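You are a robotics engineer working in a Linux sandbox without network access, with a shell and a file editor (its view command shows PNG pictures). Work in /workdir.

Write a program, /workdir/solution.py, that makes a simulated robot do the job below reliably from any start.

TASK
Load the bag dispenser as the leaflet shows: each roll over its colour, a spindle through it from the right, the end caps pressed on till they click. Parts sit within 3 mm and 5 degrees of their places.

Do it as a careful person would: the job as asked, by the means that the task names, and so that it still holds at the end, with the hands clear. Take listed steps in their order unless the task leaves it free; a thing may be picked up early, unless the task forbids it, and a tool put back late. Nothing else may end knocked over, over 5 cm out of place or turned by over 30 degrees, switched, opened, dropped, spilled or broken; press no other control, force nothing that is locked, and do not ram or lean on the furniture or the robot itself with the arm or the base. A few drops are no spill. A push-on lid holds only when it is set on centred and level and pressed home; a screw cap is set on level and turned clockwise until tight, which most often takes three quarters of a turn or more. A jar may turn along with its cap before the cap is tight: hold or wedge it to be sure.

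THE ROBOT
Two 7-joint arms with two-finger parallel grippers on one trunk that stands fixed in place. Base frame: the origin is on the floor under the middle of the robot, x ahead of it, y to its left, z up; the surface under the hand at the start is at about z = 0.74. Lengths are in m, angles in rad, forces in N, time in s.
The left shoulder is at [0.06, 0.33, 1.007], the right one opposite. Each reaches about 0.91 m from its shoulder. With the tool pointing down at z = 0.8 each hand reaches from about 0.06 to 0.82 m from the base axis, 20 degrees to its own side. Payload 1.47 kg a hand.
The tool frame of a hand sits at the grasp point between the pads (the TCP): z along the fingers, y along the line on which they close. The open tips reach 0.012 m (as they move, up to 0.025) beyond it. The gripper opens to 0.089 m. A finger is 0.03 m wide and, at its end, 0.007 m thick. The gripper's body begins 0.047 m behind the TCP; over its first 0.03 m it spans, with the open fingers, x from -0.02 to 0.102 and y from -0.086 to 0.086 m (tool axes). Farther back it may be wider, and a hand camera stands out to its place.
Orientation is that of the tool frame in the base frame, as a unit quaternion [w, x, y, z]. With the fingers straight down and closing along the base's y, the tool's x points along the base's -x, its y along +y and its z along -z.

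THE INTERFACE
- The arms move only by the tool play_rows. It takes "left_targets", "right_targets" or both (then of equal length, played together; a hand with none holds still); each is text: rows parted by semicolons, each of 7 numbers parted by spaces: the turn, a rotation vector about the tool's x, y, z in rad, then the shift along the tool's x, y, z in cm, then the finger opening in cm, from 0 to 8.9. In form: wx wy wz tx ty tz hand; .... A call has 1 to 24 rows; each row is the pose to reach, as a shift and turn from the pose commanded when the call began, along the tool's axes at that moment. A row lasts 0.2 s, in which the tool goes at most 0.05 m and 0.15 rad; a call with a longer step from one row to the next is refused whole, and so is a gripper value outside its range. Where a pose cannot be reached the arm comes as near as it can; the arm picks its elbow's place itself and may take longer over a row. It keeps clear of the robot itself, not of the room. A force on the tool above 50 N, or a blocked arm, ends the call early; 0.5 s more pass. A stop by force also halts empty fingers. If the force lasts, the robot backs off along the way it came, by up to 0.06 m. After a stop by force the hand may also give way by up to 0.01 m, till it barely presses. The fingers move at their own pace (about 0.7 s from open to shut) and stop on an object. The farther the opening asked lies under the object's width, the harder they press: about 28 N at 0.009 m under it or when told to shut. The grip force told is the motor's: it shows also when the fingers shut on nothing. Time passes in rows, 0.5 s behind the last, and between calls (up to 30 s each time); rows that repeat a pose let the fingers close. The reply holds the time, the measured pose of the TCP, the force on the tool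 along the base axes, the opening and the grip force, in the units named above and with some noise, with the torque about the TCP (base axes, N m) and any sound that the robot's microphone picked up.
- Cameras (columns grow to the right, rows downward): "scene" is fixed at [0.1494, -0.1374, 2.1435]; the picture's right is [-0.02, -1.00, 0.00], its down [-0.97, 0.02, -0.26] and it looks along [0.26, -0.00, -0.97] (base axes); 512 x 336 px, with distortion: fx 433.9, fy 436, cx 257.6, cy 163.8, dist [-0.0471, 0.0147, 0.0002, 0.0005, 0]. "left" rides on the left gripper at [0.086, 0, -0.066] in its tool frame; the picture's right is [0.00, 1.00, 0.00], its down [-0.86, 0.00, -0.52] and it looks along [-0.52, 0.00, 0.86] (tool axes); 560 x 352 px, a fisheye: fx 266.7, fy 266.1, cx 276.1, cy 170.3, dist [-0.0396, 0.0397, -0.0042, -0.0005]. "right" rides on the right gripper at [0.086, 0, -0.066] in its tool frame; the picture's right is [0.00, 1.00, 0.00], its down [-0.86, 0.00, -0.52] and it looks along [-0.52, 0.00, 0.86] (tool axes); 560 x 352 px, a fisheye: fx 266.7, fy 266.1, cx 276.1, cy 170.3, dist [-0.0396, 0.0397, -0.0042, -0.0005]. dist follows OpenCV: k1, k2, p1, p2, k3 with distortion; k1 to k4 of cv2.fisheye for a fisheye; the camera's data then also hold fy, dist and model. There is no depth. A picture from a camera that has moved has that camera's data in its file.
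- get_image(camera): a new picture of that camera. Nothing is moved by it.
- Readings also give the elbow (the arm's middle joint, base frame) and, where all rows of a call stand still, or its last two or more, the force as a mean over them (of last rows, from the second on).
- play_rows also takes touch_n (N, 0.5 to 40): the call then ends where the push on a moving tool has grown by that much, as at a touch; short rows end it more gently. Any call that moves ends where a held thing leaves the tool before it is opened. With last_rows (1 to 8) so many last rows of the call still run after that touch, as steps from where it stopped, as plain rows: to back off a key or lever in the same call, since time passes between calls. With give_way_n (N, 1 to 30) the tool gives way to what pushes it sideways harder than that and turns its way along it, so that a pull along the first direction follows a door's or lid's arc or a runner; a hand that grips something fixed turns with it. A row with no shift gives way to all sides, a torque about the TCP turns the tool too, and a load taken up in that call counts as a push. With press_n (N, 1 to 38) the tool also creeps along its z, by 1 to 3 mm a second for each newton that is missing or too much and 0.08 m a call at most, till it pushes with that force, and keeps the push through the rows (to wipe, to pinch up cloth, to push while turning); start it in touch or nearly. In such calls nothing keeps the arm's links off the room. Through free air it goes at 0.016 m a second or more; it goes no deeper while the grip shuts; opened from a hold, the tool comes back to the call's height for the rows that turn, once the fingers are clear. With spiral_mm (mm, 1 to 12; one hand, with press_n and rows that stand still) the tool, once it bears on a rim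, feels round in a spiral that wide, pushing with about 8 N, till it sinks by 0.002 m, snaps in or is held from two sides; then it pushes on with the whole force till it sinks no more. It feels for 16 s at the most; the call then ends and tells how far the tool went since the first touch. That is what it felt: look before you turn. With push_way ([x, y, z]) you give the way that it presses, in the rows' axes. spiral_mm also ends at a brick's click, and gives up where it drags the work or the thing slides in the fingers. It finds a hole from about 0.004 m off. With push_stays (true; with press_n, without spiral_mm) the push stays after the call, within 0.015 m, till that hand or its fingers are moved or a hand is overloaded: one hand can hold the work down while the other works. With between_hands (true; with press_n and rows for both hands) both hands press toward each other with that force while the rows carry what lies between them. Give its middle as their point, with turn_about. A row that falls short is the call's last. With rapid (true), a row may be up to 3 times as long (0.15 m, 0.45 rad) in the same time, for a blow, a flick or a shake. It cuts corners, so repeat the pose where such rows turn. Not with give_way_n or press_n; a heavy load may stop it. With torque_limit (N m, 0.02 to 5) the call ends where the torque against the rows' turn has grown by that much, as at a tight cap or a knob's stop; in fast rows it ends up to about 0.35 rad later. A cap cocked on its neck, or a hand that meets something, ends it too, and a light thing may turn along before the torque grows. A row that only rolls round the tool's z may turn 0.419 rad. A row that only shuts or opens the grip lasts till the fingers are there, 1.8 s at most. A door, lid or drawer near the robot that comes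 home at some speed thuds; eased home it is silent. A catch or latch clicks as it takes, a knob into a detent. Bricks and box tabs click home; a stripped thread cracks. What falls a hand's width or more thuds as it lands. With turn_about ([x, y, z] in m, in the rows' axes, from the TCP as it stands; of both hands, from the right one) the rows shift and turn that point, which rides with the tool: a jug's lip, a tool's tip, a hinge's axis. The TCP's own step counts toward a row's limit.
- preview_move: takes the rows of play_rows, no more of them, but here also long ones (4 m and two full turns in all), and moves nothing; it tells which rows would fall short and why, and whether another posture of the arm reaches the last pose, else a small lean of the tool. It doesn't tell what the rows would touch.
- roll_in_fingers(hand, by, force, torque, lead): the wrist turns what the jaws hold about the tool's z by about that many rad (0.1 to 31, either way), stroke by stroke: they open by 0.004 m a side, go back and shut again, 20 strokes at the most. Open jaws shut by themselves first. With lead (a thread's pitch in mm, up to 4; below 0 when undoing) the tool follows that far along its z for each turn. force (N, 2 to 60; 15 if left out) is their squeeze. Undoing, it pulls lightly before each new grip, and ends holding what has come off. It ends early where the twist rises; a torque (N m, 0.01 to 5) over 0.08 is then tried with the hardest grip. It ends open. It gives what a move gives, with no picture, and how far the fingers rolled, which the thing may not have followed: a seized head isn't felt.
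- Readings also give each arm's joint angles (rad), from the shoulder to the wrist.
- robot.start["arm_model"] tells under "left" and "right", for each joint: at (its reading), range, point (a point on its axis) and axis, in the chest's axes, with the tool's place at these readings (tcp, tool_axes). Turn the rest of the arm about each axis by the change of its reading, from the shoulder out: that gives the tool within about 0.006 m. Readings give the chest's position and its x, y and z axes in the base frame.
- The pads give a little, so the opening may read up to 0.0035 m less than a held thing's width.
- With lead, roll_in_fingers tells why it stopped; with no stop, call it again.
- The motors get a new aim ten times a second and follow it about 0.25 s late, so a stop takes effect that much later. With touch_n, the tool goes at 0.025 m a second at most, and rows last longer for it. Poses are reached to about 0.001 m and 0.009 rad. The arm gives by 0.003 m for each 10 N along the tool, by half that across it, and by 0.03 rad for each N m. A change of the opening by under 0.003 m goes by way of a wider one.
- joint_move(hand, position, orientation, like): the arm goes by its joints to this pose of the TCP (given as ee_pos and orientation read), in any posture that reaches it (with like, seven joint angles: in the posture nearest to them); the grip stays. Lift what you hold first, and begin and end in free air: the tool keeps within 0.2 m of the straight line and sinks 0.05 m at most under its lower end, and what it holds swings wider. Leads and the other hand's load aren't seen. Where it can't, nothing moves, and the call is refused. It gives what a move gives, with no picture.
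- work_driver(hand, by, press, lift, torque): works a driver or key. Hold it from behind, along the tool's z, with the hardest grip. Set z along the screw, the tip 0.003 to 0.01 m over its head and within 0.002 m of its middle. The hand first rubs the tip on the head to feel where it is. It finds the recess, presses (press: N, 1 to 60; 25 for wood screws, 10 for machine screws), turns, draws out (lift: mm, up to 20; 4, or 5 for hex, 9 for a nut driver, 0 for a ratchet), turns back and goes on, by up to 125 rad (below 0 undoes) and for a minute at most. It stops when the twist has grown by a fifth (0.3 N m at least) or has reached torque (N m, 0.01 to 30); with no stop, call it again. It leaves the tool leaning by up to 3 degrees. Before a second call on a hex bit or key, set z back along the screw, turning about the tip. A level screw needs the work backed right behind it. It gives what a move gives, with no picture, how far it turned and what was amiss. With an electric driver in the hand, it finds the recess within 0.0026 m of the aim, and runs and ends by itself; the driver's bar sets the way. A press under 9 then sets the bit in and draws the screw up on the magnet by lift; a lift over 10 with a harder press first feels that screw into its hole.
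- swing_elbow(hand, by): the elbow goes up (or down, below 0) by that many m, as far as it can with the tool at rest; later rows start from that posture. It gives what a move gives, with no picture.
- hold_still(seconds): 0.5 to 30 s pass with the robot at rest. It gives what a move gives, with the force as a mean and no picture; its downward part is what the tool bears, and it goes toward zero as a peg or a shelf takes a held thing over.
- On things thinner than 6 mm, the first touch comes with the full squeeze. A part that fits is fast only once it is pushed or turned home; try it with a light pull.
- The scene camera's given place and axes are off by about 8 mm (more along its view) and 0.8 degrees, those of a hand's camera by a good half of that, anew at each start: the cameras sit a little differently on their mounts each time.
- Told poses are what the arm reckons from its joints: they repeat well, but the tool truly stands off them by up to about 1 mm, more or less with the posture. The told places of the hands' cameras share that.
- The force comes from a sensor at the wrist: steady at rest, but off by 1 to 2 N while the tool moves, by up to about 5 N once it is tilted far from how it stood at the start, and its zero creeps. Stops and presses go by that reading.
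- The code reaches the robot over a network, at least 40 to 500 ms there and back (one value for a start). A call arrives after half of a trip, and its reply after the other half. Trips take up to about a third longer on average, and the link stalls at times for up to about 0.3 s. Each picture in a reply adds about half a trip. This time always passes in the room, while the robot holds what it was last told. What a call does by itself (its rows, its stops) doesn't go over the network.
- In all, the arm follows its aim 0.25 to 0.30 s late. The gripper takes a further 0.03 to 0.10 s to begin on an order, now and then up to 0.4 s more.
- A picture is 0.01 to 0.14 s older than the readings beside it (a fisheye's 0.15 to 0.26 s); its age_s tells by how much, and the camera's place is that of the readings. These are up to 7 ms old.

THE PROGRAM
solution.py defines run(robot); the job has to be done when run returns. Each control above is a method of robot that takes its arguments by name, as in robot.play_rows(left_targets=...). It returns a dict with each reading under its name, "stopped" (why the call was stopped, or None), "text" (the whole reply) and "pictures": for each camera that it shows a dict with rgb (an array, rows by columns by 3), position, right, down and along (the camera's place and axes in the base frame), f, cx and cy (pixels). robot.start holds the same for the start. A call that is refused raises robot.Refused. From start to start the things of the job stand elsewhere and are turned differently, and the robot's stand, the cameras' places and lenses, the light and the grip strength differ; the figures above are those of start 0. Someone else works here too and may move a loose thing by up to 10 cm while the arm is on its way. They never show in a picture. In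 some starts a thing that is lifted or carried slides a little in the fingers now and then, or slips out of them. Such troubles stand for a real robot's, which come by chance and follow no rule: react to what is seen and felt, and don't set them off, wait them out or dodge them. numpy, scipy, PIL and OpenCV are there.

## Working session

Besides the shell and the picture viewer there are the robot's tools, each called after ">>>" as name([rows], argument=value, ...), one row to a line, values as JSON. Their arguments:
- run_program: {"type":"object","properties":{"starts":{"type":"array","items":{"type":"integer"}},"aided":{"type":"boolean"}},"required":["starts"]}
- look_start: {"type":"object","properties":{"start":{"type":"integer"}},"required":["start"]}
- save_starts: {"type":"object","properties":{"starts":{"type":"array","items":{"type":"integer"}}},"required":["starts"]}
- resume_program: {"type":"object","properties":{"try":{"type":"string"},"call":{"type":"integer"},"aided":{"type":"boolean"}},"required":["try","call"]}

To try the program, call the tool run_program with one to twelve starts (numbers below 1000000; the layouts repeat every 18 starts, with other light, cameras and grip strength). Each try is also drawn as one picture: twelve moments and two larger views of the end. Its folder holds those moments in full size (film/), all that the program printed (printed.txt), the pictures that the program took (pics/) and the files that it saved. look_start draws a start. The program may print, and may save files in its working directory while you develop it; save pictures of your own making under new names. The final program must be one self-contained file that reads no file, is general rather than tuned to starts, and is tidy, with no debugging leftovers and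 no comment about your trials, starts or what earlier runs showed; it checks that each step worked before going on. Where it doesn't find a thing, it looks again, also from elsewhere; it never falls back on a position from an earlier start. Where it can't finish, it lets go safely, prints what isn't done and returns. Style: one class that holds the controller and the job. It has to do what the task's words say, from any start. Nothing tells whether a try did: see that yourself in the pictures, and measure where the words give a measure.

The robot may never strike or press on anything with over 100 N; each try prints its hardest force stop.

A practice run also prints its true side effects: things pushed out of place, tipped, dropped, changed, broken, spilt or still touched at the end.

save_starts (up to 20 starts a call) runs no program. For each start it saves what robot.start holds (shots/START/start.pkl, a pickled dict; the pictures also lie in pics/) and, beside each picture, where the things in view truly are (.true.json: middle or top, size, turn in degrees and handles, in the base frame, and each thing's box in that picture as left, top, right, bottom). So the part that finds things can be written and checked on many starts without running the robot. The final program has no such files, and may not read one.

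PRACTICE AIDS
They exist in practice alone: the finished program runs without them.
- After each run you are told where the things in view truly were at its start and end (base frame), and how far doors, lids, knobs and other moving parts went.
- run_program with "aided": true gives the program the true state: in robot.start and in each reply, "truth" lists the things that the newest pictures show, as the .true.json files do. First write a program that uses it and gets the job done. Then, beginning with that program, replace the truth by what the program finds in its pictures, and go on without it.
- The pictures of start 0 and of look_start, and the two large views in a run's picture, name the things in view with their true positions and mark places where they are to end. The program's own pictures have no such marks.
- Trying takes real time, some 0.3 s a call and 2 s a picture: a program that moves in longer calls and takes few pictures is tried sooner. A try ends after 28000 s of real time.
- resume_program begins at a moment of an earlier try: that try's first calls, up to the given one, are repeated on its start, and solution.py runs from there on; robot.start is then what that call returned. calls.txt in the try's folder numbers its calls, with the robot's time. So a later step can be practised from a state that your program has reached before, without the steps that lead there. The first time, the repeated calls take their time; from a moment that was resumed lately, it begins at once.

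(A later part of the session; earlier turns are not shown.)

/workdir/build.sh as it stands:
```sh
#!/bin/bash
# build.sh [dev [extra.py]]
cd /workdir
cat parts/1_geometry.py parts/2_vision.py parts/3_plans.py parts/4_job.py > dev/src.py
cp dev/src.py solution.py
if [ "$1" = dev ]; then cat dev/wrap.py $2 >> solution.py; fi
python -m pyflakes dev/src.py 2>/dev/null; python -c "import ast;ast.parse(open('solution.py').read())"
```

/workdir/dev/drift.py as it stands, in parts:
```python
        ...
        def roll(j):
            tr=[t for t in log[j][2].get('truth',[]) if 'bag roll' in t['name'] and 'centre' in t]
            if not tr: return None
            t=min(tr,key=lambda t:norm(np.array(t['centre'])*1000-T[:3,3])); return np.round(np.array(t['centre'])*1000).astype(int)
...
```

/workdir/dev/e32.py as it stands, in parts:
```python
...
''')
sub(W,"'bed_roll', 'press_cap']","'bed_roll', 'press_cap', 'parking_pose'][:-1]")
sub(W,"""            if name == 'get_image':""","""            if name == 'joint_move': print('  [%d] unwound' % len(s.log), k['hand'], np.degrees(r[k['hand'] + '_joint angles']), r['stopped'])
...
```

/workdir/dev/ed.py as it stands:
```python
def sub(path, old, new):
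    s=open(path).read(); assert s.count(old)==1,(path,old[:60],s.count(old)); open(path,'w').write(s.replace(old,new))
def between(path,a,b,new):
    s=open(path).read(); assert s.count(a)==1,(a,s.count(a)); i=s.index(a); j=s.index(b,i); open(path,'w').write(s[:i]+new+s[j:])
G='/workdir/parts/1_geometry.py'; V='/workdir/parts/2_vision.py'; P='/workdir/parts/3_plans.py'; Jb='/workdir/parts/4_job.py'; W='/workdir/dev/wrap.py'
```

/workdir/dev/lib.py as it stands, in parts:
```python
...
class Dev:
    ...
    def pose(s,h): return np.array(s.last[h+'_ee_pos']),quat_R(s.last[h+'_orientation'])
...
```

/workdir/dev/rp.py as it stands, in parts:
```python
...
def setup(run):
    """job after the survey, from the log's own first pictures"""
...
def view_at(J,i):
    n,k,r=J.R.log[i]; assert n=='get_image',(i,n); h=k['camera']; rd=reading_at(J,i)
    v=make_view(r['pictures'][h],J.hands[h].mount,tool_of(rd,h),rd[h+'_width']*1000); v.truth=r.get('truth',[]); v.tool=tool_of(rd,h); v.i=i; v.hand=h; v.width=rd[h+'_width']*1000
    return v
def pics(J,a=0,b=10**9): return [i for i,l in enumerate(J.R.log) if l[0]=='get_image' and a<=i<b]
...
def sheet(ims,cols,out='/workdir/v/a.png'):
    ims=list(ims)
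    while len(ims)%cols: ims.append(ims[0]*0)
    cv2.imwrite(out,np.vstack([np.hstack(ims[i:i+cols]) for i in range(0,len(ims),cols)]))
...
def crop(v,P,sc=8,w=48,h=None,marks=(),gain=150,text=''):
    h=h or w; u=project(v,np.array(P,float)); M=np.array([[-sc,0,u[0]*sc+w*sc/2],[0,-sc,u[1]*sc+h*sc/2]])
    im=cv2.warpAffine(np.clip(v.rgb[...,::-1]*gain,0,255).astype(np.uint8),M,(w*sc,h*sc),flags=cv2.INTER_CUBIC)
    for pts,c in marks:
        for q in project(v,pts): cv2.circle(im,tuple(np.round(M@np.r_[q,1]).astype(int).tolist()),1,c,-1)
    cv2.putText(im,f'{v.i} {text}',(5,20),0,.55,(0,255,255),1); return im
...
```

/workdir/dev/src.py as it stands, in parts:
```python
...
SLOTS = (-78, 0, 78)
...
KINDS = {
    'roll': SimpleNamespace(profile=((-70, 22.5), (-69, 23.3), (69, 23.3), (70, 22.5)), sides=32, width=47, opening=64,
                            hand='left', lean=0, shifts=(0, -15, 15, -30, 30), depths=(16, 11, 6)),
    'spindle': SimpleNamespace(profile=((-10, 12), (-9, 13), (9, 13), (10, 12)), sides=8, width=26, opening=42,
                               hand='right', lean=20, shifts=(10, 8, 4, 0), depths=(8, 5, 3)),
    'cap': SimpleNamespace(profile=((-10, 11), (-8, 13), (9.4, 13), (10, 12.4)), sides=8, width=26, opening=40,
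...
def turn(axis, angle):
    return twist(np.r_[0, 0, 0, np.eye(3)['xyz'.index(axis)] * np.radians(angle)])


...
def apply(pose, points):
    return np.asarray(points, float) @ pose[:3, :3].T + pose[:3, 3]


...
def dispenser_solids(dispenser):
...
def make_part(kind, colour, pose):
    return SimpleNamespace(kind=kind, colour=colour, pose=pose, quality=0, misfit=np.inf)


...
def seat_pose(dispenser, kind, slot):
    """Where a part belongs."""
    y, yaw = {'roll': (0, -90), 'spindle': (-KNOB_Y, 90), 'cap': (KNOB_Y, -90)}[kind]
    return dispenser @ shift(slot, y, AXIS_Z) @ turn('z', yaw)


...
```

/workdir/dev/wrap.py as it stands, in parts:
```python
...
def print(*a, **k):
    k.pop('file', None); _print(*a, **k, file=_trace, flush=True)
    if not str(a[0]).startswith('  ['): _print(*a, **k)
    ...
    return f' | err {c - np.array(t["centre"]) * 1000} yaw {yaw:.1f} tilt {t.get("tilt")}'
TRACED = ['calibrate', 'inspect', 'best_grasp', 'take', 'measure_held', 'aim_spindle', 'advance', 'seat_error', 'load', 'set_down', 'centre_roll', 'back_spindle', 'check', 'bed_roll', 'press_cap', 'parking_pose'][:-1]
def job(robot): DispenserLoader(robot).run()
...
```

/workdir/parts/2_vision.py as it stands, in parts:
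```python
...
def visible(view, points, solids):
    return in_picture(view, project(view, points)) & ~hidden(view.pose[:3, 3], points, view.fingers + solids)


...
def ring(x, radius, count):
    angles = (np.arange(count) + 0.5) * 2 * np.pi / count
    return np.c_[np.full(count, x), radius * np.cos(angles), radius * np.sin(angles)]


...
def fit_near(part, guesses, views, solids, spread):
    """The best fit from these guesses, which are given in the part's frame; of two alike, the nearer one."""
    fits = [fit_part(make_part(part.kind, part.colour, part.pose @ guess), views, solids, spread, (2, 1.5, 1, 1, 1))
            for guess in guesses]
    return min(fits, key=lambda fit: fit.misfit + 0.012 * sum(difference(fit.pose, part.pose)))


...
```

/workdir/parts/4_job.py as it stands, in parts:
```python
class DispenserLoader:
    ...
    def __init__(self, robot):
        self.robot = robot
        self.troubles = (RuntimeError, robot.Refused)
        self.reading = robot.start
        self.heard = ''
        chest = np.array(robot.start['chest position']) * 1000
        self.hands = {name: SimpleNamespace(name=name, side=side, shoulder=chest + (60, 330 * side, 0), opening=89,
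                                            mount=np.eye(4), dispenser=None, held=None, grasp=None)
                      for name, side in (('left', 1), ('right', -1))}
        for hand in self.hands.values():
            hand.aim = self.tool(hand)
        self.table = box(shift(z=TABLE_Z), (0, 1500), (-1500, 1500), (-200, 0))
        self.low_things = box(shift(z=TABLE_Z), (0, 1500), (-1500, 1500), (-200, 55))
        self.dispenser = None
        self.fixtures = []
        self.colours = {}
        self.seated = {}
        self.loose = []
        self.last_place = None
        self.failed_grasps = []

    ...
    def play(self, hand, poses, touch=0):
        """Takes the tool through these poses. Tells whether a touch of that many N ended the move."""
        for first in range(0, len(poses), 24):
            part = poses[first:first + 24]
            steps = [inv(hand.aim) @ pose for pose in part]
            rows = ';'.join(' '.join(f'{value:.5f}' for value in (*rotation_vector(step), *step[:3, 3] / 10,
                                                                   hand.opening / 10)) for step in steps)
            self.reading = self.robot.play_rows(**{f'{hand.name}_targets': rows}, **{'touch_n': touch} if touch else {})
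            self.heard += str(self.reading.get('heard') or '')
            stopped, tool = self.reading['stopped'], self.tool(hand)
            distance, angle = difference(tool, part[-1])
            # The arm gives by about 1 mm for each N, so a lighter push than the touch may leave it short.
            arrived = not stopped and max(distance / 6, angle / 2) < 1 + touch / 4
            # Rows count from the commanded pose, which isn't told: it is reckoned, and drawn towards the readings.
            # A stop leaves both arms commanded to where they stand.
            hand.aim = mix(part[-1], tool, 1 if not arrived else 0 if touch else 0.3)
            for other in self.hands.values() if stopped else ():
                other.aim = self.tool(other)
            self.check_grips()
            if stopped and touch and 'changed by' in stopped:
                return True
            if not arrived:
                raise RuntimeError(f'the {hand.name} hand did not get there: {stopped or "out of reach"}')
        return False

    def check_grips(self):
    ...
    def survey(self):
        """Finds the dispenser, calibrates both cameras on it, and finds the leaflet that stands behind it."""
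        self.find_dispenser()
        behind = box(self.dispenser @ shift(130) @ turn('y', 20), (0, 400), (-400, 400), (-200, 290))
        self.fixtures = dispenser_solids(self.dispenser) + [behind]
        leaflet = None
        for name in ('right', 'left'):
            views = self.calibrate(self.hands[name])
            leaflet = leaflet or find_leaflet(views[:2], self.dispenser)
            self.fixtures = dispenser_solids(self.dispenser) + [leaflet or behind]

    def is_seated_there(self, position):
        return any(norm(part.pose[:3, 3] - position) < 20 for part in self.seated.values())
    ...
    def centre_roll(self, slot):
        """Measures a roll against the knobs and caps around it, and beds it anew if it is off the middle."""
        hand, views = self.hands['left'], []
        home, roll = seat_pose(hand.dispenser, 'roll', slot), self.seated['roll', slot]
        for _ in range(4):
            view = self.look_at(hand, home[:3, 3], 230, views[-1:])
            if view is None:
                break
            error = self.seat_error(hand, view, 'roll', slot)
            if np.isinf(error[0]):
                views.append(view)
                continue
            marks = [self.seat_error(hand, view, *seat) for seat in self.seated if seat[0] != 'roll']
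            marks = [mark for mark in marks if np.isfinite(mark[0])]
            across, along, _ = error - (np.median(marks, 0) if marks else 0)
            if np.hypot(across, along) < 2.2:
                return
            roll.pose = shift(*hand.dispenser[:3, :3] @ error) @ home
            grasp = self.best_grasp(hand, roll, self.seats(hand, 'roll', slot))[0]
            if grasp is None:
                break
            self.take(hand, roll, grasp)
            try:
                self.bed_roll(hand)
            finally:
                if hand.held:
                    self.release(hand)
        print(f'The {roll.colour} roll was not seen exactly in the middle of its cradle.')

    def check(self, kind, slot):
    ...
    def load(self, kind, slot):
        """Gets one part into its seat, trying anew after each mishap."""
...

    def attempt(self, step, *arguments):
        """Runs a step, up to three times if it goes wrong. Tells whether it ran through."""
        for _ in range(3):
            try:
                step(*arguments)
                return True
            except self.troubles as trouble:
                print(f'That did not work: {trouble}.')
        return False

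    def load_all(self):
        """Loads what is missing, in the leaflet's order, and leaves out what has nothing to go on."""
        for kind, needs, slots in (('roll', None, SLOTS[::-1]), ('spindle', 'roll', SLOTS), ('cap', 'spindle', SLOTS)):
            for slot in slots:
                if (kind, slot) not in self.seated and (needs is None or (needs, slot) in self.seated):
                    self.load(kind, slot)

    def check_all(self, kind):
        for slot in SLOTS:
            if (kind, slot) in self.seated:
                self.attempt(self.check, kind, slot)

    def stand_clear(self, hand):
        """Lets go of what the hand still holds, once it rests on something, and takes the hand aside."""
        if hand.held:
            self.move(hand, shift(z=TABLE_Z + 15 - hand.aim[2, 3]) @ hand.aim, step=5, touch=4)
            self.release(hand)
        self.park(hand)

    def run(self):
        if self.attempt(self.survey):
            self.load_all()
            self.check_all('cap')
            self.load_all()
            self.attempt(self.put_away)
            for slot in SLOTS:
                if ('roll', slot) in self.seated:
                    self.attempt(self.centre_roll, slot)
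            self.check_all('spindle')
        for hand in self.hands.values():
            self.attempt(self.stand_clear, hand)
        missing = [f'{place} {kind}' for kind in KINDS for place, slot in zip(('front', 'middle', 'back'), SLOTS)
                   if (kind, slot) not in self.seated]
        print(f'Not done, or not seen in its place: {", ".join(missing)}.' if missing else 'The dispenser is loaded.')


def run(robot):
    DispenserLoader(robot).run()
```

>>> run_program(starts=[57,61,40,42,62,63], aided=true)

```text
start 57: the program ran to its end; ended at 566 s after 322 calls; force stops 0; side effects: none; picture: runs/018_start57/film.png
truly, at the start (base frame, m): green bag roll middle [0.742, 0.145, 0.769], turned 2.0 degrees; spindle middle [0.549, -0.412, 0.761], turned -36.0 degrees; black bag roll middle [0.586, 0.138, 0.769], turned 2.0 degrees; spindle middle [0.598, -0.447, 0.761], turned -36.0 degrees; blue bag roll middle [0.664, 0.142, 0.769], turned 2.0 degrees; spindle middle [0.646, -0.482, 0.761], turned 144.0 degrees; end cap middle [0.432, -0.038, 0.753], turned 100.0 degrees; end cap middle [0.563, 0.037, 0.753], turned 54.0 degrees; end cap middle [0.692, -0.01, 0.753], turned 76.0 degrees; roll board middle [0.664, 0.142, 0.744], turned -88.0 degrees
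truly, at the end (base frame, m): green bag roll middle [0.483, -0.176, 0.797], turned 0.0 degrees; spindle middle [0.482, -0.18, 0.797], turned 180.0 degrees; black bag roll middle [0.56, -0.175, 0.797], turned 0.0 degrees; spindle middle [0.559, -0.18, 0.797], turned -180.0 degrees; blue bag roll middle [0.639, -0.175, 0.797], turned 0.0 degrees; spindle middle [0.639, -0.18, 0.797], turned 0.0 degrees; end cap middle [0.482, -0.086, 0.797], turned 180.0 degrees; end cap middle [0.559, -0.086, 0.797], turned 180.0 degrees; end cap middle [0.639, -0.086, 0.797], turned 0.0 degrees; yellow cloth middle [0.372, 0.586, 0.757], its own corners [[0.291, 0.613, 0.741], [0.308, 0.533, 0.741], [0.489, 0.538, 0.741], [0.344, 0.66, 0.769]], 28% lying open; pink cloth middle [0.542, 0.588, 0.759], its own corners [[0.475, 0.647, 0.741], [0.534, 0.601, 0.741], [0.563, 0.47, 0.741], [0.502, 0.645, 0.753]], 22% lying open; squeegee strip middle [0.525, -0.615, 0.747], turned -2.0 degrees; hair comb middle [0.525, -0.66, 0.754], turned 2.0 degrees; spindle rest middle [0.601, -0.44, 0.752], turned -126.0 degrees; front castor middle [0.652, -0.609, 0.747], turned 3.0 degrees; front castor middle [0.65, -0.657, 0.747], turned -5.0 degrees
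The dispenser is loaded.
calls 323 pictures 84 cpu 49

start 61: the program ran to its end; ended at 630 s after 323 calls; force stops 0; side effects: none; picture: runs/018_start61/film.png
truly, at the start (base frame, m): green bag roll middle [0.676, 0.173, 0.769], turned 1.0 degrees; spindle middle [0.499, -0.383, 0.761], turned 16.0 degrees; black bag roll middle [0.52, 0.171, 0.769], turned 1.0 degrees; spindle middle [0.557, -0.367, 0.761], turned 16.0 degrees; blue bag roll middle [0.598, 0.172, 0.769], turned 1.0 degrees; spindle middle [0.613, -0.35, 0.761], turned -164.0 degrees; end cap middle [0.459, 0.03, 0.753], turned 50.0 degrees; end cap middle [0.636, -0.022, 0.753], turned 106.0 degrees; end cap middle [0.656, 0.067, 0.753], turned 102.0 degrees; spindle rest middle [0.554, -0.36, 0.752], turned -74.0 degrees; roll board middle [0.598, 0.172, 0.744], turned -89.0 degrees; dispenser leaflet middle [0.843, -0.104, 0.873], turned -94.0 degrees
truly, at the end (base frame, m): green bag roll middle [0.483, -0.126, 0.797], turned 0.0 degrees; spindle middle [0.482, -0.131, 0.797], turned 0.0 degrees; black bag roll middle [0.561, -0.126, 0.797], turned 0.0 degrees; spindle middle [0.561, -0.131, 0.797], turned 0.0 degrees; blue bag roll middle [0.639, -0.125, 0.797], turned 180.0 degrees; spindle middle [0.639, -0.131, 0.797], turned 0.0 degrees; end cap middle [0.482, -0.036, 0.797], turned 5.0 degrees; end cap middle [0.561, -0.036, 0.797], turned 0.0 degrees; end cap middle [0.639, -0.036, 0.797], turned 0.0 degrees; yellow cloth middle [0.372, 0.635, 0.757], its own corners [[0.292, 0.663, 0.741], [0.308, 0.583, 0.741], [0.49, 0.588, 0.741], [0.344, 0.71, 0.769]], 28% lying open; squeegee strip middle [0.525, -0.565, 0.747], turned -2.0 degrees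; hair comb middle [0.525, -0.61, 0.754], turned 2.0 degrees; pink cloth middle [0.542, 0.638, 0.759], its own corners [[0.475, 0.697, 0.741], [0.534, 0.651, 0.741], [0.563, 0.519, 0.741], [0.502, 0.695, 0.753]], 22% lying open; spindle rest middle [0.554, -0.359, 0.752], turned -74.0 degrees; front castor middle [0.652, -0.559, 0.747], turned 3.0 degrees; front castor middle [0.65, -0.607, 0.747], turned -5.0 degrees
The dispenser is loaded.
calls 324 pictures 85 cpu 47

start 40: the program ran to its end; ended at 658 s after 329 calls; force stops 0; side effects: none; picture: runs/018_start40/film.png
truly, at the start (base frame, m): green bag roll middle [0.699, 0.094, 0.769], turned -23.0 degrees; spindle middle [0.43, -0.439, 0.761], turned -8.0 degrees; black bag roll middle [0.555, 0.154, 0.769], turned -23.0 degrees; spindle middle [0.489, -0.447, 0.761], turned -8.0 degrees; blue bag roll middle [0.627, 0.124, 0.769], turned -23.0 degrees; spindle middle [0.547, -0.455, 0.761], turned 172.0 degrees; end cap middle [0.56, -0.017, 0.753], turned 99.0 degrees; end cap middle [0.668, -0.06, 0.753], turned 92.0 degrees; end cap middle [0.715, -0.011, 0.753], turned 121.0 degrees; roll board middle [0.627, 0.124, 0.744], turned -113.0 degrees; spindle rest middle [0.489, -0.44, 0.752], turned -98.0 degrees
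truly, at the end (base frame, m): green bag roll middle [0.533, -0.175, 0.797], turned -179.0 degrees; spindle middle [0.689, -0.18, 0.797], turned -180.0 degrees; black bag roll middle [0.61, -0.175, 0.797], turned -179.0 degrees; spindle middle [0.611, -0.18, 0.797], turned 0.0 degrees; blue bag roll middle [0.688, -0.175, 0.797], turned -180.0 degrees; spindle middle [0.533, -0.18, 0.797], turned 180.0 degrees; end cap middle [0.533, -0.086, 0.797], turned 1.0 degrees; end cap middle [0.611, -0.086, 0.797], turned 4.0 degrees; end cap middle [0.689, -0.086, 0.797], turned -180.0 degrees; yellow cloth middle [0.422, 0.586, 0.757], its own corners [[0.341, 0.613, 0.741], [0.358, 0.533, 0.741], [0.539, 0.538, 0.741], [0.394, 0.66, 0.769]], 28% lying open; spindle rest middle [0.49, -0.439, 0.752], turned -97.0 degrees; pink cloth middle [0.592, 0.588, 0.759], its own corners [[0.525, 0.647, 0.741], [0.584, 0.601, 0.741], [0.613, 0.47, 0.741], [0.552, 0.645, 0.753]], 22% lying open; squeegee strip middle [0.575, -0.615, 0.747], turned -2.0 degrees; hair comb middle [0.575, -0.66, 0.754], turned 2.0 degrees; front castor middle [0.702, -0.609, 0.747], turned 3.0 degrees; front castor middle [0.7, -0.657, 0.747], turned -5.0 degrees
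The dispenser is loaded.
calls 330 pictures 84 cpu 56

start 42: the program ran to its end; ended at 708 s after 335 calls; force stops 0; side effects: none; picture: runs/018_start42/film.png
truly, at the start (base frame, m): green bag roll middle [0.559, 0.155, 0.769], turned 26.0 degrees; spindle middle [0.525, -0.44, 0.761], turned -7.0 degrees; black bag roll middle [0.419, 0.086, 0.769], turned 26.0 degrees; spindle middle [0.584, -0.448, 0.761], turned -7.0 degrees; blue bag roll middle [0.489, 0.121, 0.769], turned 26.0 degrees; spindle middle [0.642, -0.455, 0.761], turned 173.0 degrees; end cap middle [0.559, -0.017, 0.753], turned 66.0 degrees; end cap middle [0.574, -0.061, 0.753], turned 120.0 degrees; end cap middle [0.67, 0.011, 0.753], turned 71.0 degrees; roll board middle [0.489, 0.121, 0.744], turned -64.0 degrees
truly, at the end (base frame, m): green bag roll middle [0.533, -0.176, 0.797], turned 0.0 degrees; spindle middle [0.532, -0.18, 0.797], turned -180.0 degrees; black bag roll middle [0.611, -0.175, 0.797], turned 180.0 degrees; spindle middle [0.688, -0.18, 0.797], turned 180.0 degrees; blue bag roll middle [0.688, -0.175, 0.797], turned -180.0 degrees; spindle middle [0.61, -0.18, 0.797], turned 180.0 degrees; end cap middle [0.532, -0.086, 0.797], turned 0.0 degrees; end cap middle [0.61, -0.086, 0.797], turned 1.0 degrees; end cap middle [0.688, -0.086, 0.797], turned 180.0 degrees; yellow cloth middle [0.422, 0.586, 0.757], its own corners [[0.341, 0.613, 0.741], [0.358, 0.533, 0.741], [0.539, 0.538, 0.741], [0.394, 0.66, 0.769]], 28% lying open; pink cloth middle [0.592, 0.588, 0.759], its own corners [[0.525, 0.647, 0.741], [0.584, 0.601, 0.741], [0.613, 0.47, 0.741], [0.552, 0.645, 0.753]], 22% lying open; spindle rest middle [0.584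, -0.44, 0.752], turned -97.0 degrees; squeegee strip middle [0.575, -0.615, 0.747], turned -2.0 degrees; hair comb middle [0.575, -0.66, 0.754], turned 2.0 degrees; front castor middle [0.702, -0.609, 0.747], turned 3.0 degrees; front castor middle [0.7, -0.657, 0.747], turned -5.0 degrees
The dispenser is loaded.
calls 336 pictures 87 cpu 59

start 62: the program ran to its end; ended at 730 s after 326 calls; force stops 0; side effects: none; picture: runs/018_start62/film.png
truly, at the start (base frame, m): green bag roll middle [0.611, 0.169, 0.769], turned -23.0 degrees; spindle middle [0.376, -0.407, 0.761], turned 17.0 degrees; black bag roll middle [0.468, 0.23, 0.769], turned -23.0 degrees; spindle middle [0.433, -0.389, 0.761], turned 17.0 degrees; blue bag roll middle [0.539, 0.2, 0.769], turned -23.0 degrees; spindle middle [0.489, -0.371, 0.761], turned -162.0 degrees; end cap middle [0.369, -0.082, 0.753], turned 95.0 degrees; end cap middle [0.558, 0.006, 0.753], turned 96.0 degrees; end cap middle [0.618, 0.058, 0.753], turned 53.0 degrees; roll board middle [0.539, 0.2, 0.744], turned -113.0 degrees; spindle rest middle [0.43, -0.382, 0.752], turned -73.0 degrees
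truly, at the end (base frame, m): green bag roll middle [0.483, -0.126, 0.797], turned 180.0 degrees; spindle middle [0.639, -0.13, 0.797], turned 0.0 degrees; black bag roll middle [0.56, -0.125, 0.797], turned -1.0 degrees; spindle middle [0.482, -0.13, 0.797], turned -180.0 degrees; blue bag roll middle [0.638, -0.126, 0.797], turned -180.0 degrees; spindle middle [0.56, -0.13, 0.797], turned -1.0 degrees; end cap middle [0.639, -0.036, 0.797], turned 0.0 degrees; end cap middle [0.482, -0.036, 0.797], turned 0.0 degrees; end cap middle [0.56, -0.036, 0.797], turned 0.0 degrees; yellow cloth middle [0.372, 0.636, 0.757], its own corners [[0.291, 0.663, 0.741], [0.308, 0.583, 0.741], [0.489, 0.588, 0.741], [0.344, 0.71, 0.769]], 28% lying open; spindle rest middle [0.429, -0.382, 0.752], turned -73.0 degrees; squeegee strip middle [0.525, -0.565, 0.747], turned -2.0 degrees; hair comb middle [0.525, -0.61, 0.754], turned 2.0 degrees; pink cloth middle [0.542, 0.638, 0.759], its own corners [[0.475, 0.697, 0.741], [0.534, 0.651, 0.741], [0.563, 0.52, 0.741], [0.501, 0.695, 0.753]], 22% lying open; front castor middle [0.652, -0.559, 0.747], turned 3.0 degrees; front castor middle [0.65, -0.607, 0.747], turned -5.0 degrees
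The dispenser is loaded.
calls 327 pictures 84 cpu 49

start 63: the program ran to its end; ended at 636 s after 326 calls; force stops 0; side effects: none; picture: runs/018_start63/film.png
truly, at the start (base frame, m): green bag roll middle [0.567, 0.175, 0.769], turned -19.0 degrees; spindle middle [0.446, -0.414, 0.761], turned 33.0 degrees; black bag roll middle [0.419, 0.226, 0.769], turned -19.0 degrees; spindle middle [0.497, -0.381, 0.761], turned 33.0 degrees; blue bag roll middle [0.493, 0.2, 0.769], turned -19.0 degrees; spindle middle [0.546, -0.349, 0.761], turned -147.0 degrees; end cap middle [0.435, 0.039, 0.753], turned 70.0 degrees; end cap middle [0.64, -0.009, 0.753], turned 102.0 degrees; end cap middle [0.582, 0.014, 0.753], turned 116.0 degrees; roll board middle [0.493, 0.2, 0.744], turned -109.0 degrees
truly, at the end (base frame, m): green bag roll middle [0.482, -0.126, 0.797], turned 0.0 degrees; spindle middle [0.482, -0.13, 0.797], turned 180.0 degrees; black bag roll middle [0.56, -0.125, 0.797], turned 0.0 degrees; spindle middle [0.561, -0.13, 0.797], turned 0.0 degrees; blue bag roll middle [0.638, -0.125, 0.797], turned 180.0 degrees; spindle middle [0.639, -0.13, 0.797], turned 0.0 degrees; end cap middle [0.482, -0.036, 0.797], turned 1.0 degrees; end cap middle [0.639, -0.036, 0.797], turned 0.0 degrees; end cap middle [0.56, -0.036, 0.797], turned 0.0 degrees; yellow cloth middle [0.372, 0.636, 0.757], its own corners [[0.291, 0.663, 0.741], [0.308, 0.583, 0.741], [0.489, 0.588, 0.741], [0.344, 0.71, 0.769]], 28% lying open; squeegee strip middle [0.525, -0.565, 0.747], turned -2.0 degrees; hair comb middle [0.525, -0.61, 0.754], turned 2.0 degrees; spindle rest middle [0.493, -0.375, 0.752], turned -57.0 degrees; pink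 cloth middle [0.542, 0.638, 0.759], its own corners [[0.475, 0.697, 0.741], [0.534, 0.651, 0.741], [0.563, 0.52, 0.741], [0.501, 0.695, 0.753]], 22% lying open; front castor middle [0.652, -0.559, 0.747], turned 3.0 degrees; front castor middle [0.65, -0.607, 0.747], turned -5.0 degrees
The dispenser is loaded.
calls 327 pictures 84 cpu 48
```

```bash
cd /workdir/dev && python sm.py 018 && python sm.py 018 "unwound|refused" && python sm.py 018 "best_grasp.*spindle" | cut -c1-110
```

```text
== 018_start40
    The dispenser is loaded.
    calls 330 pictures 84 cpu 56
    rol@30:bed | rol@64:bed | rol@98:bed | spi@132:A 148 0 | spi@165:A 148 1 | spi@193:A 148 0 | cap@223: | cap@252: | cap@278: |   swings 8
== 018_start42
    The dispenser is loaded.
    calls 336 pictures 87 cpu 59
    rol@30:bed | rol@64:bed | rol@98:bed | spi@131:A 148 1 | spi@164:A 148 2 | spi@195:A 148 1 | cap@226: | cap@255: | cap@285: |   swings 8
== 018_start57
    The dispenser is loaded.
    calls 323 pictures 84 cpu 49
    rol@30:bed | rol@64:bed | rol@98:bed | spi@130:A 149 2 | spi@160:A 149 1 | spi@188:A 149 1 | cap@217: | cap@247: | cap@275: |   swings 5
== 018_start61
    The dispenser is loaded.
    calls 324 pictures 85 cpu 47
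    rol@28:bed | rol@63:bed | rol@95:bed | spi@125:A 149 1 | spi@156:A 148 1 | spi@188:A 149 0 | cap@218: | cap@248: | cap@275: |   swings 3
== 018_start62
    The dispenser is loaded.
    calls 327 pictures 84 cpu 49
    rol@28:bed | rol@61:bed | rol@95:bed | spi@127:A 149 0 | spi@158:A 148 0 | spi@189:A 149 0 | cap@222: | cap@251: | cap@279: |   swings 3
== 018_start63
    The dispenser is loaded.
    calls 327 pictures 84 cpu 48
    rol@28:bed | rol@62:bed | rol@99:bed | spi@132:A 148 1 | spi@162:A 148 1 | spi@190:A 148 0 | cap@221: | cap@250: | cap@279: |   swings 4
== 018_start40
== 018_start42
== 018_start57
== 018_start61
== 018_start62
  [200] unwound right [ -5.3 -22.7 -20.9 132.3  -8.5  69.3  23.5] None
== 018_start63
  [77] unwound left [ -4.1 -22.6 -21.9 132.   -8.9  69.5 -36.2] None
== 018_start40
  [143-143] best_grasp ['right', 'spindle'] cost 2.4 grip [-10.   0.  20.] axis [-94.    0.   34.2] z [ 17.6  
  [173-173] best_grasp ['right', 'spindle'] cost 2.3 grip [-10.   0.  20.] axis [-94.    0.   34.2] z [-19.6  
  [201-201] best_grasp ['right', 'spindle'] cost 2.7 grip [-10.   0.  20.] axis [-94.    0.   34.2] z [-11.5  
== 018_start42
  [142-142] best_grasp ['right', 'spindle'] cost 2.5 grip [-10.   0.  20.] axis [-94.    0.   34.2] z [ -6.6  
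  [172-172] best_grasp ['right', 'spindle'] cost 1.5 grip [-10.   0.  20.] axis [-94.    0.   34.2] z [ 17.6  
  [204-204] best_grasp ['right', 'spindle'] cost 0.9 grip [-10.   0.  17.] axis [-94.    0.   34.2] z [ -0.8  
== 018_start57
  [140-140] best_grasp ['right', 'spindle'] cost 1.4 grip [-10.   0.  17.] axis [-94.    0.   34.2] z [ 14.5  
  [168-168] best_grasp ['right', 'spindle'] cost 1.9 grip [-10.   0.  20.] axis [-94.    0.   34.2] z [  6.6  
  [196-196] best_grasp ['right', 'spindle'] cost 2.2 grip [-10.   0.  20.] axis [-94.    0.   34.2] z [ 37.3  
== 018_start61
  [134-134] best_grasp ['right', 'spindle'] cost 2.6 grip [-10.   0.  20.] axis [-94.    0.   34.2] z [-23.1  
  [165-165] best_grasp ['right', 'spindle'] cost 1.7 grip [-10.   0.  20.] axis [-94.    0.   34.2] z [ 10.8  
  [197-197] best_grasp ['right', 'spindle'] cost 1.9 grip [-10.   0.  20.] axis [-94.    0.   34.2] z [ 10.8  
== 018_start62
  [137-137] best_grasp ['right', 'spindle'] cost 2.1 grip [-10.   0.  20.] axis [-94.    0.   34.2] z [-30.1  
  [167-167] best_grasp ['right', 'spindle'] cost 1.8 grip [-10.   0.  20.] axis [-94.    0.   34.2] z [  8.7  
  [197-197] best_grasp ['right', 'spindle'] cost 1.4 grip [-10.   0.  20.] axis [-94.    0.   34.2] z [-22.8  
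== 018_start63
  [142-142] best_grasp ['right', 'spindle'] cost 1.6 grip [-10.   0.  20.] axis [-94.    0.   34.2] z [-31.   
  [171-171] best_grasp ['right', 'spindle'] cost 0.8 grip [-10.   0.  17.] axis [-94.    0.   34.2] z [-18.7  
  [199-199] best_grasp ['right', 'spindle'] cost 1.6 grip [-10.   0.  20.] axis [-94.    0.   34.2] z [ -4.7  
```

View /workdir/runs/018_start42/film.png

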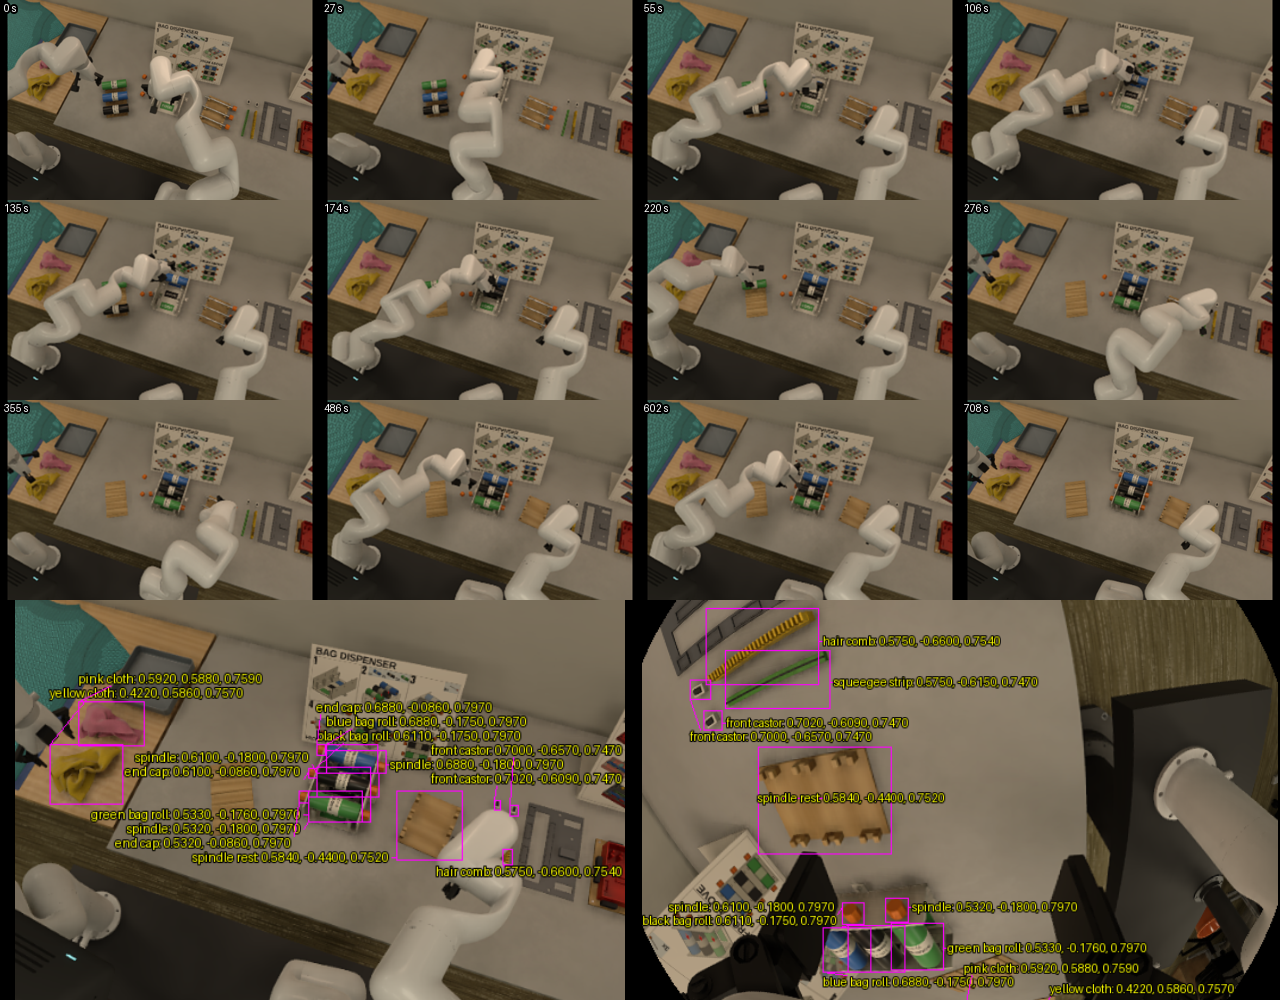

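```bash
cd /workdir/dev && cat moved.py; python moved.py 018 2>&1 | tail -20
```

```text
import sys,glob,pickle,numpy as np
from numpy.linalg import norm
for d in sorted(glob.glob(f'/workdir/runs/{sys.argv[1]}*')):
    try: log=pickle.load(open(d+'/log.pkl','rb'))
    except Exception: continue
    seen=[]; out=[]
    for i,(n,k,r) in enumerate(log):
        if isinstance(r,str): continue
        if 'left_ee_pos' in r: H=[np.array(r[h+'_ee_pos']) for h in ('left','right')]
        if n not in('get_image','start'): continue
        for t in r.get('truth',[]):
            if 'centre' not in t or not any(x in t['name'] for x in('roll','spindle','cap')): continue
            c=np.array(t['centre'])
            if c[2]>0.78: continue
            same=[s for s in seen if s[0]==t['name']]
            if any(norm(s[1]-c)<0.008 for s in same): continue
            if len(same)>=(3 if t['name'] in('spindle','end cap') else 1): out.append(f"{i} {t['name']} {np.round(c*1000).astype(int)}")
            seen.append((t['name'],c))
    if out: print(d[-11:],' | '.join(out[:7]))
```

```bash
cd /workdir/dev && cat > e33.py <<'EOF'
from ed import *
between(Jb,'''    def attempt(self, step, *arguments):''','''    def stand_clear(self, hand):''','''    def attempt(self, step, *arguments):
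        """Runs a step, up to three times if it goes wrong. Gives what the step gives, or None."""
        for _ in range(3):
            try:
                return step(*arguments)
            except self.troubles as trouble:
                print(f'That did not work: {trouble}.')
        return None

    def load_all(self, kind, slots):
        """Loads the parts of one kind, then looks them all over and loads again what is missing."""
        for again, slot in itertools.product((False, True), slots):
            if again and (kind, slot) in self.seated:
                self.attempt(self.check, kind, slot)
            if (kind, slot) not in self.seated:
                self.load(kind, slot)

    def confirm(self):
        """Looks at the rolls and spindles once the caps are on. Gives the seats that are seen to be right."""
        rolls, spindles, caps = ([seat for seat in self.seated if seat[0] == kind] for kind in KINDS)
        self.attempt(self.put_away)
        return (caps + [seat for seat in rolls if self.attempt(self.centre_roll, seat[1])]
                + [seat for seat in spindles if self.attempt(self.check, *seat)])

''')
between(Jb,'''    def run(self):''','''def run(robot):''','''    def run(self):
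        if self.attempt(self.survey):
            self.load_all('roll', SLOTS[::-1])
            self.load_all('spindle', [slot for slot in SLOTS if ('roll', slot) in self.seated])
            self.load_all('cap', [slot for slot in SLOTS if ('spindle', slot) in self.seated])
        done = self.confirm()
        for hand in self.hands.values():
            self.attempt(self.stand_clear, hand)
        missing = [f'{place} {kind}' for kind in KINDS for place, slot in zip(('front', 'middle', 'back'), SLOTS)
                   if (kind, slot) not in done]
        print(f'Not done, or not seen in its place: {", ".join(missing)}.' if missing else 'The dispenser is loaded.')


''')
sub(Jb,'''            self.fixtures = dispenser_solids(self.dispenser) + [leaflet or behind]
''','''            self.fixtures = dispenser_solids(self.dispenser) + [leaflet or behind]
        return True
''')
sub(Jb,'''            if np.hypot(across, along) < 2.2:
                return
''','''            if np.hypot(across, along) < 2.2:
                return True
''')
sub(Jb,'''        print(f'The {roll.colour} roll was not seen exactly in the middle of its cradle.')
''','''        return False
''')
sub(Jb,'''"""Measures a roll against the knobs and caps around it, and beds it anew if it is off the middle."""''',
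'''"""Measures a roll against the knobs and caps around it, and beds it anew till it is seen in the middle."""''')
sub(Jb,"self.troubles = (RuntimeError, robot.Refused)","self.troubles = (RuntimeError, ValueError, cv2.error, robot.Refused)")
sub(W,"'bed_roll', 'press_cap', 'parking_pose'][:-1]","'bed_roll', 'press_cap']")
EOF
python e33.py; cd ..; ./build.sh dev dev/inject.py; cd dev; cat caps.py | head -30; python - <<'EOF'
import pickle,glob,numpy as np
for r in('018_start61','018_start40'):
    L=pickle.load(open(f'/workdir/runs/{r}/log.pkl','rb'))
    T=[l[2]['truth'] for l in L if l[0]=='get_image']
    for t in T[-4]:
        if t['name'] in('end cap',): print(r,{k:v for k,v in t.items() if k!='box'})
EOF
```

```text
# all cap presses of given runs
from rp import *
import glob,pickle
for d in sorted(glob.glob('/workdir/runs/016*')):
    try: log=pickle.load(open(d+'/log.pkl','rb'))
    except Exception as e: continue
    out=[]
    for i,(n,k,r) in enumerate(log):
        if n=='play_rows' and not isinstance(r,str) and 'left_targets' in k and k.get('touch_n') in (35,):
            out.append(f"{i}:t{k['touch_n']} y{r['left_ee_pos'][1]*1000:.1f} F{r['left_ft_force'][1]:.1f}/{r['right_ft_force'][1]:.1f} {'S' if r['stopped'] else '-'} {'snap' if 'snap' in str(r.get('heard')) else r.get('heard') or ''}")
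    print(d[-11:],' | '.join(out))
018_start61 {'name': 'end cap', 'centre': [0.482, -0.036, 0.797], 'size': [0.026, 0.026, 0.02], 'yaw': 5.0, 'tilt': 90, 'foot_top_z': [0.784, 0.81]}
018_start61 {'name': 'end cap', 'centre': [0.561, -0.036, 0.797], 'size': [0.026, 0.026, 0.02], 'yaw': 0.0, 'tilt': 90, 'foot_top_z': [0.784, 0.81]}
018_start61 {'name': 'end cap', 'centre': [0.639, -0.036, 0.797], 'size': [0.026, 0.026, 0.02], 'yaw': 0.0, 'tilt': 90, 'foot_top_z': [0.784, 0.811]}
018_start40 {'name': 'end cap', 'centre': [0.533, -0.086, 0.797], 'size': [0.026, 0.026, 0.02], 'yaw': 1.0, 'tilt': 90, 'foot_top_z': [0.784, 0.81]}
018_start40 {'name': 'end cap', 'centre': [0.611, -0.086, 0.797], 'size': [0.026, 0.026, 0.02], 'yaw': 4.0, 'tilt': 90, 'foot_top_z': [0.784, 0.81]}
018_start40 {'name': 'end cap', 'centre': [0.689, -0.086, 0.797], 'size': [0.026, 0.026, 0.02], 'yaw': -180.0, 'tilt': 90, 'foot_top_z': [0.783, 0.812]}
```

```bash
cd /workdir/dev && cat > t37.py <<'EOF'
from rp import *
ims=[]
for run,slot in(('018_start61',-78),('018_start40',0)):
    J=setup(run); h=J.hands['left']
    I=[i for i in pics(J,len(J.R.log)-34) if J.R.log[i][1]['camera']=='left']
    V=[view_at(J,i) for i in I]
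    for s in SLOTS:
        home=seat_pose(h.dispenser,'cap',s)
        Vs=[v for v in V if visible(v,apply(home,ring(0,16,8)),J.fixtures).mean()>.6]
        p=fit_near(make_part('cap','orange',home),[turn('x',a) for a in(-15,0,15)],Vs,J.fixtures,(2,2,2,10,5,5))
        a=p.pose[:3,0]; print(run,s,len(Vs),'q %.2f'%p.quality,'yaw %.1f pitch %.1f'%(np.degrees(np.arctan2(a[0],-a[1])),np.degrees(np.arcsin(a[2]))))
    home=seat_pose(h.dispenser,'cap',slot)
    Vs=[v for v in V if visible(v,apply(home,ring(0,16,8)),J.fixtures).mean()>.6][:4]
    ims+=[crop(v,home[:3,3],sc=5,w=70) for v in Vs]+[np.zeros((350,350,3),np.uint8)]*(4-len(Vs))
sheet(ims,4)
EOF
python t37.py
```

```text
018_start61 -78 7 q 0.99 yaw 1.1 pitch 1.4
018_start61 0 7 q 1.00 yaw -0.2 pitch 0.6
018_start61 78 7 q 0.83 yaw 1.6 pitch -1.2
018_start40 -78 6 q 1.00 yaw 0.9 pitch 1.5
018_start40 0 8 q 1.00 yaw 0.2 pitch 0.1
018_start40 78 7 q 0.92 yaw -0.3 pitch -0.4
```

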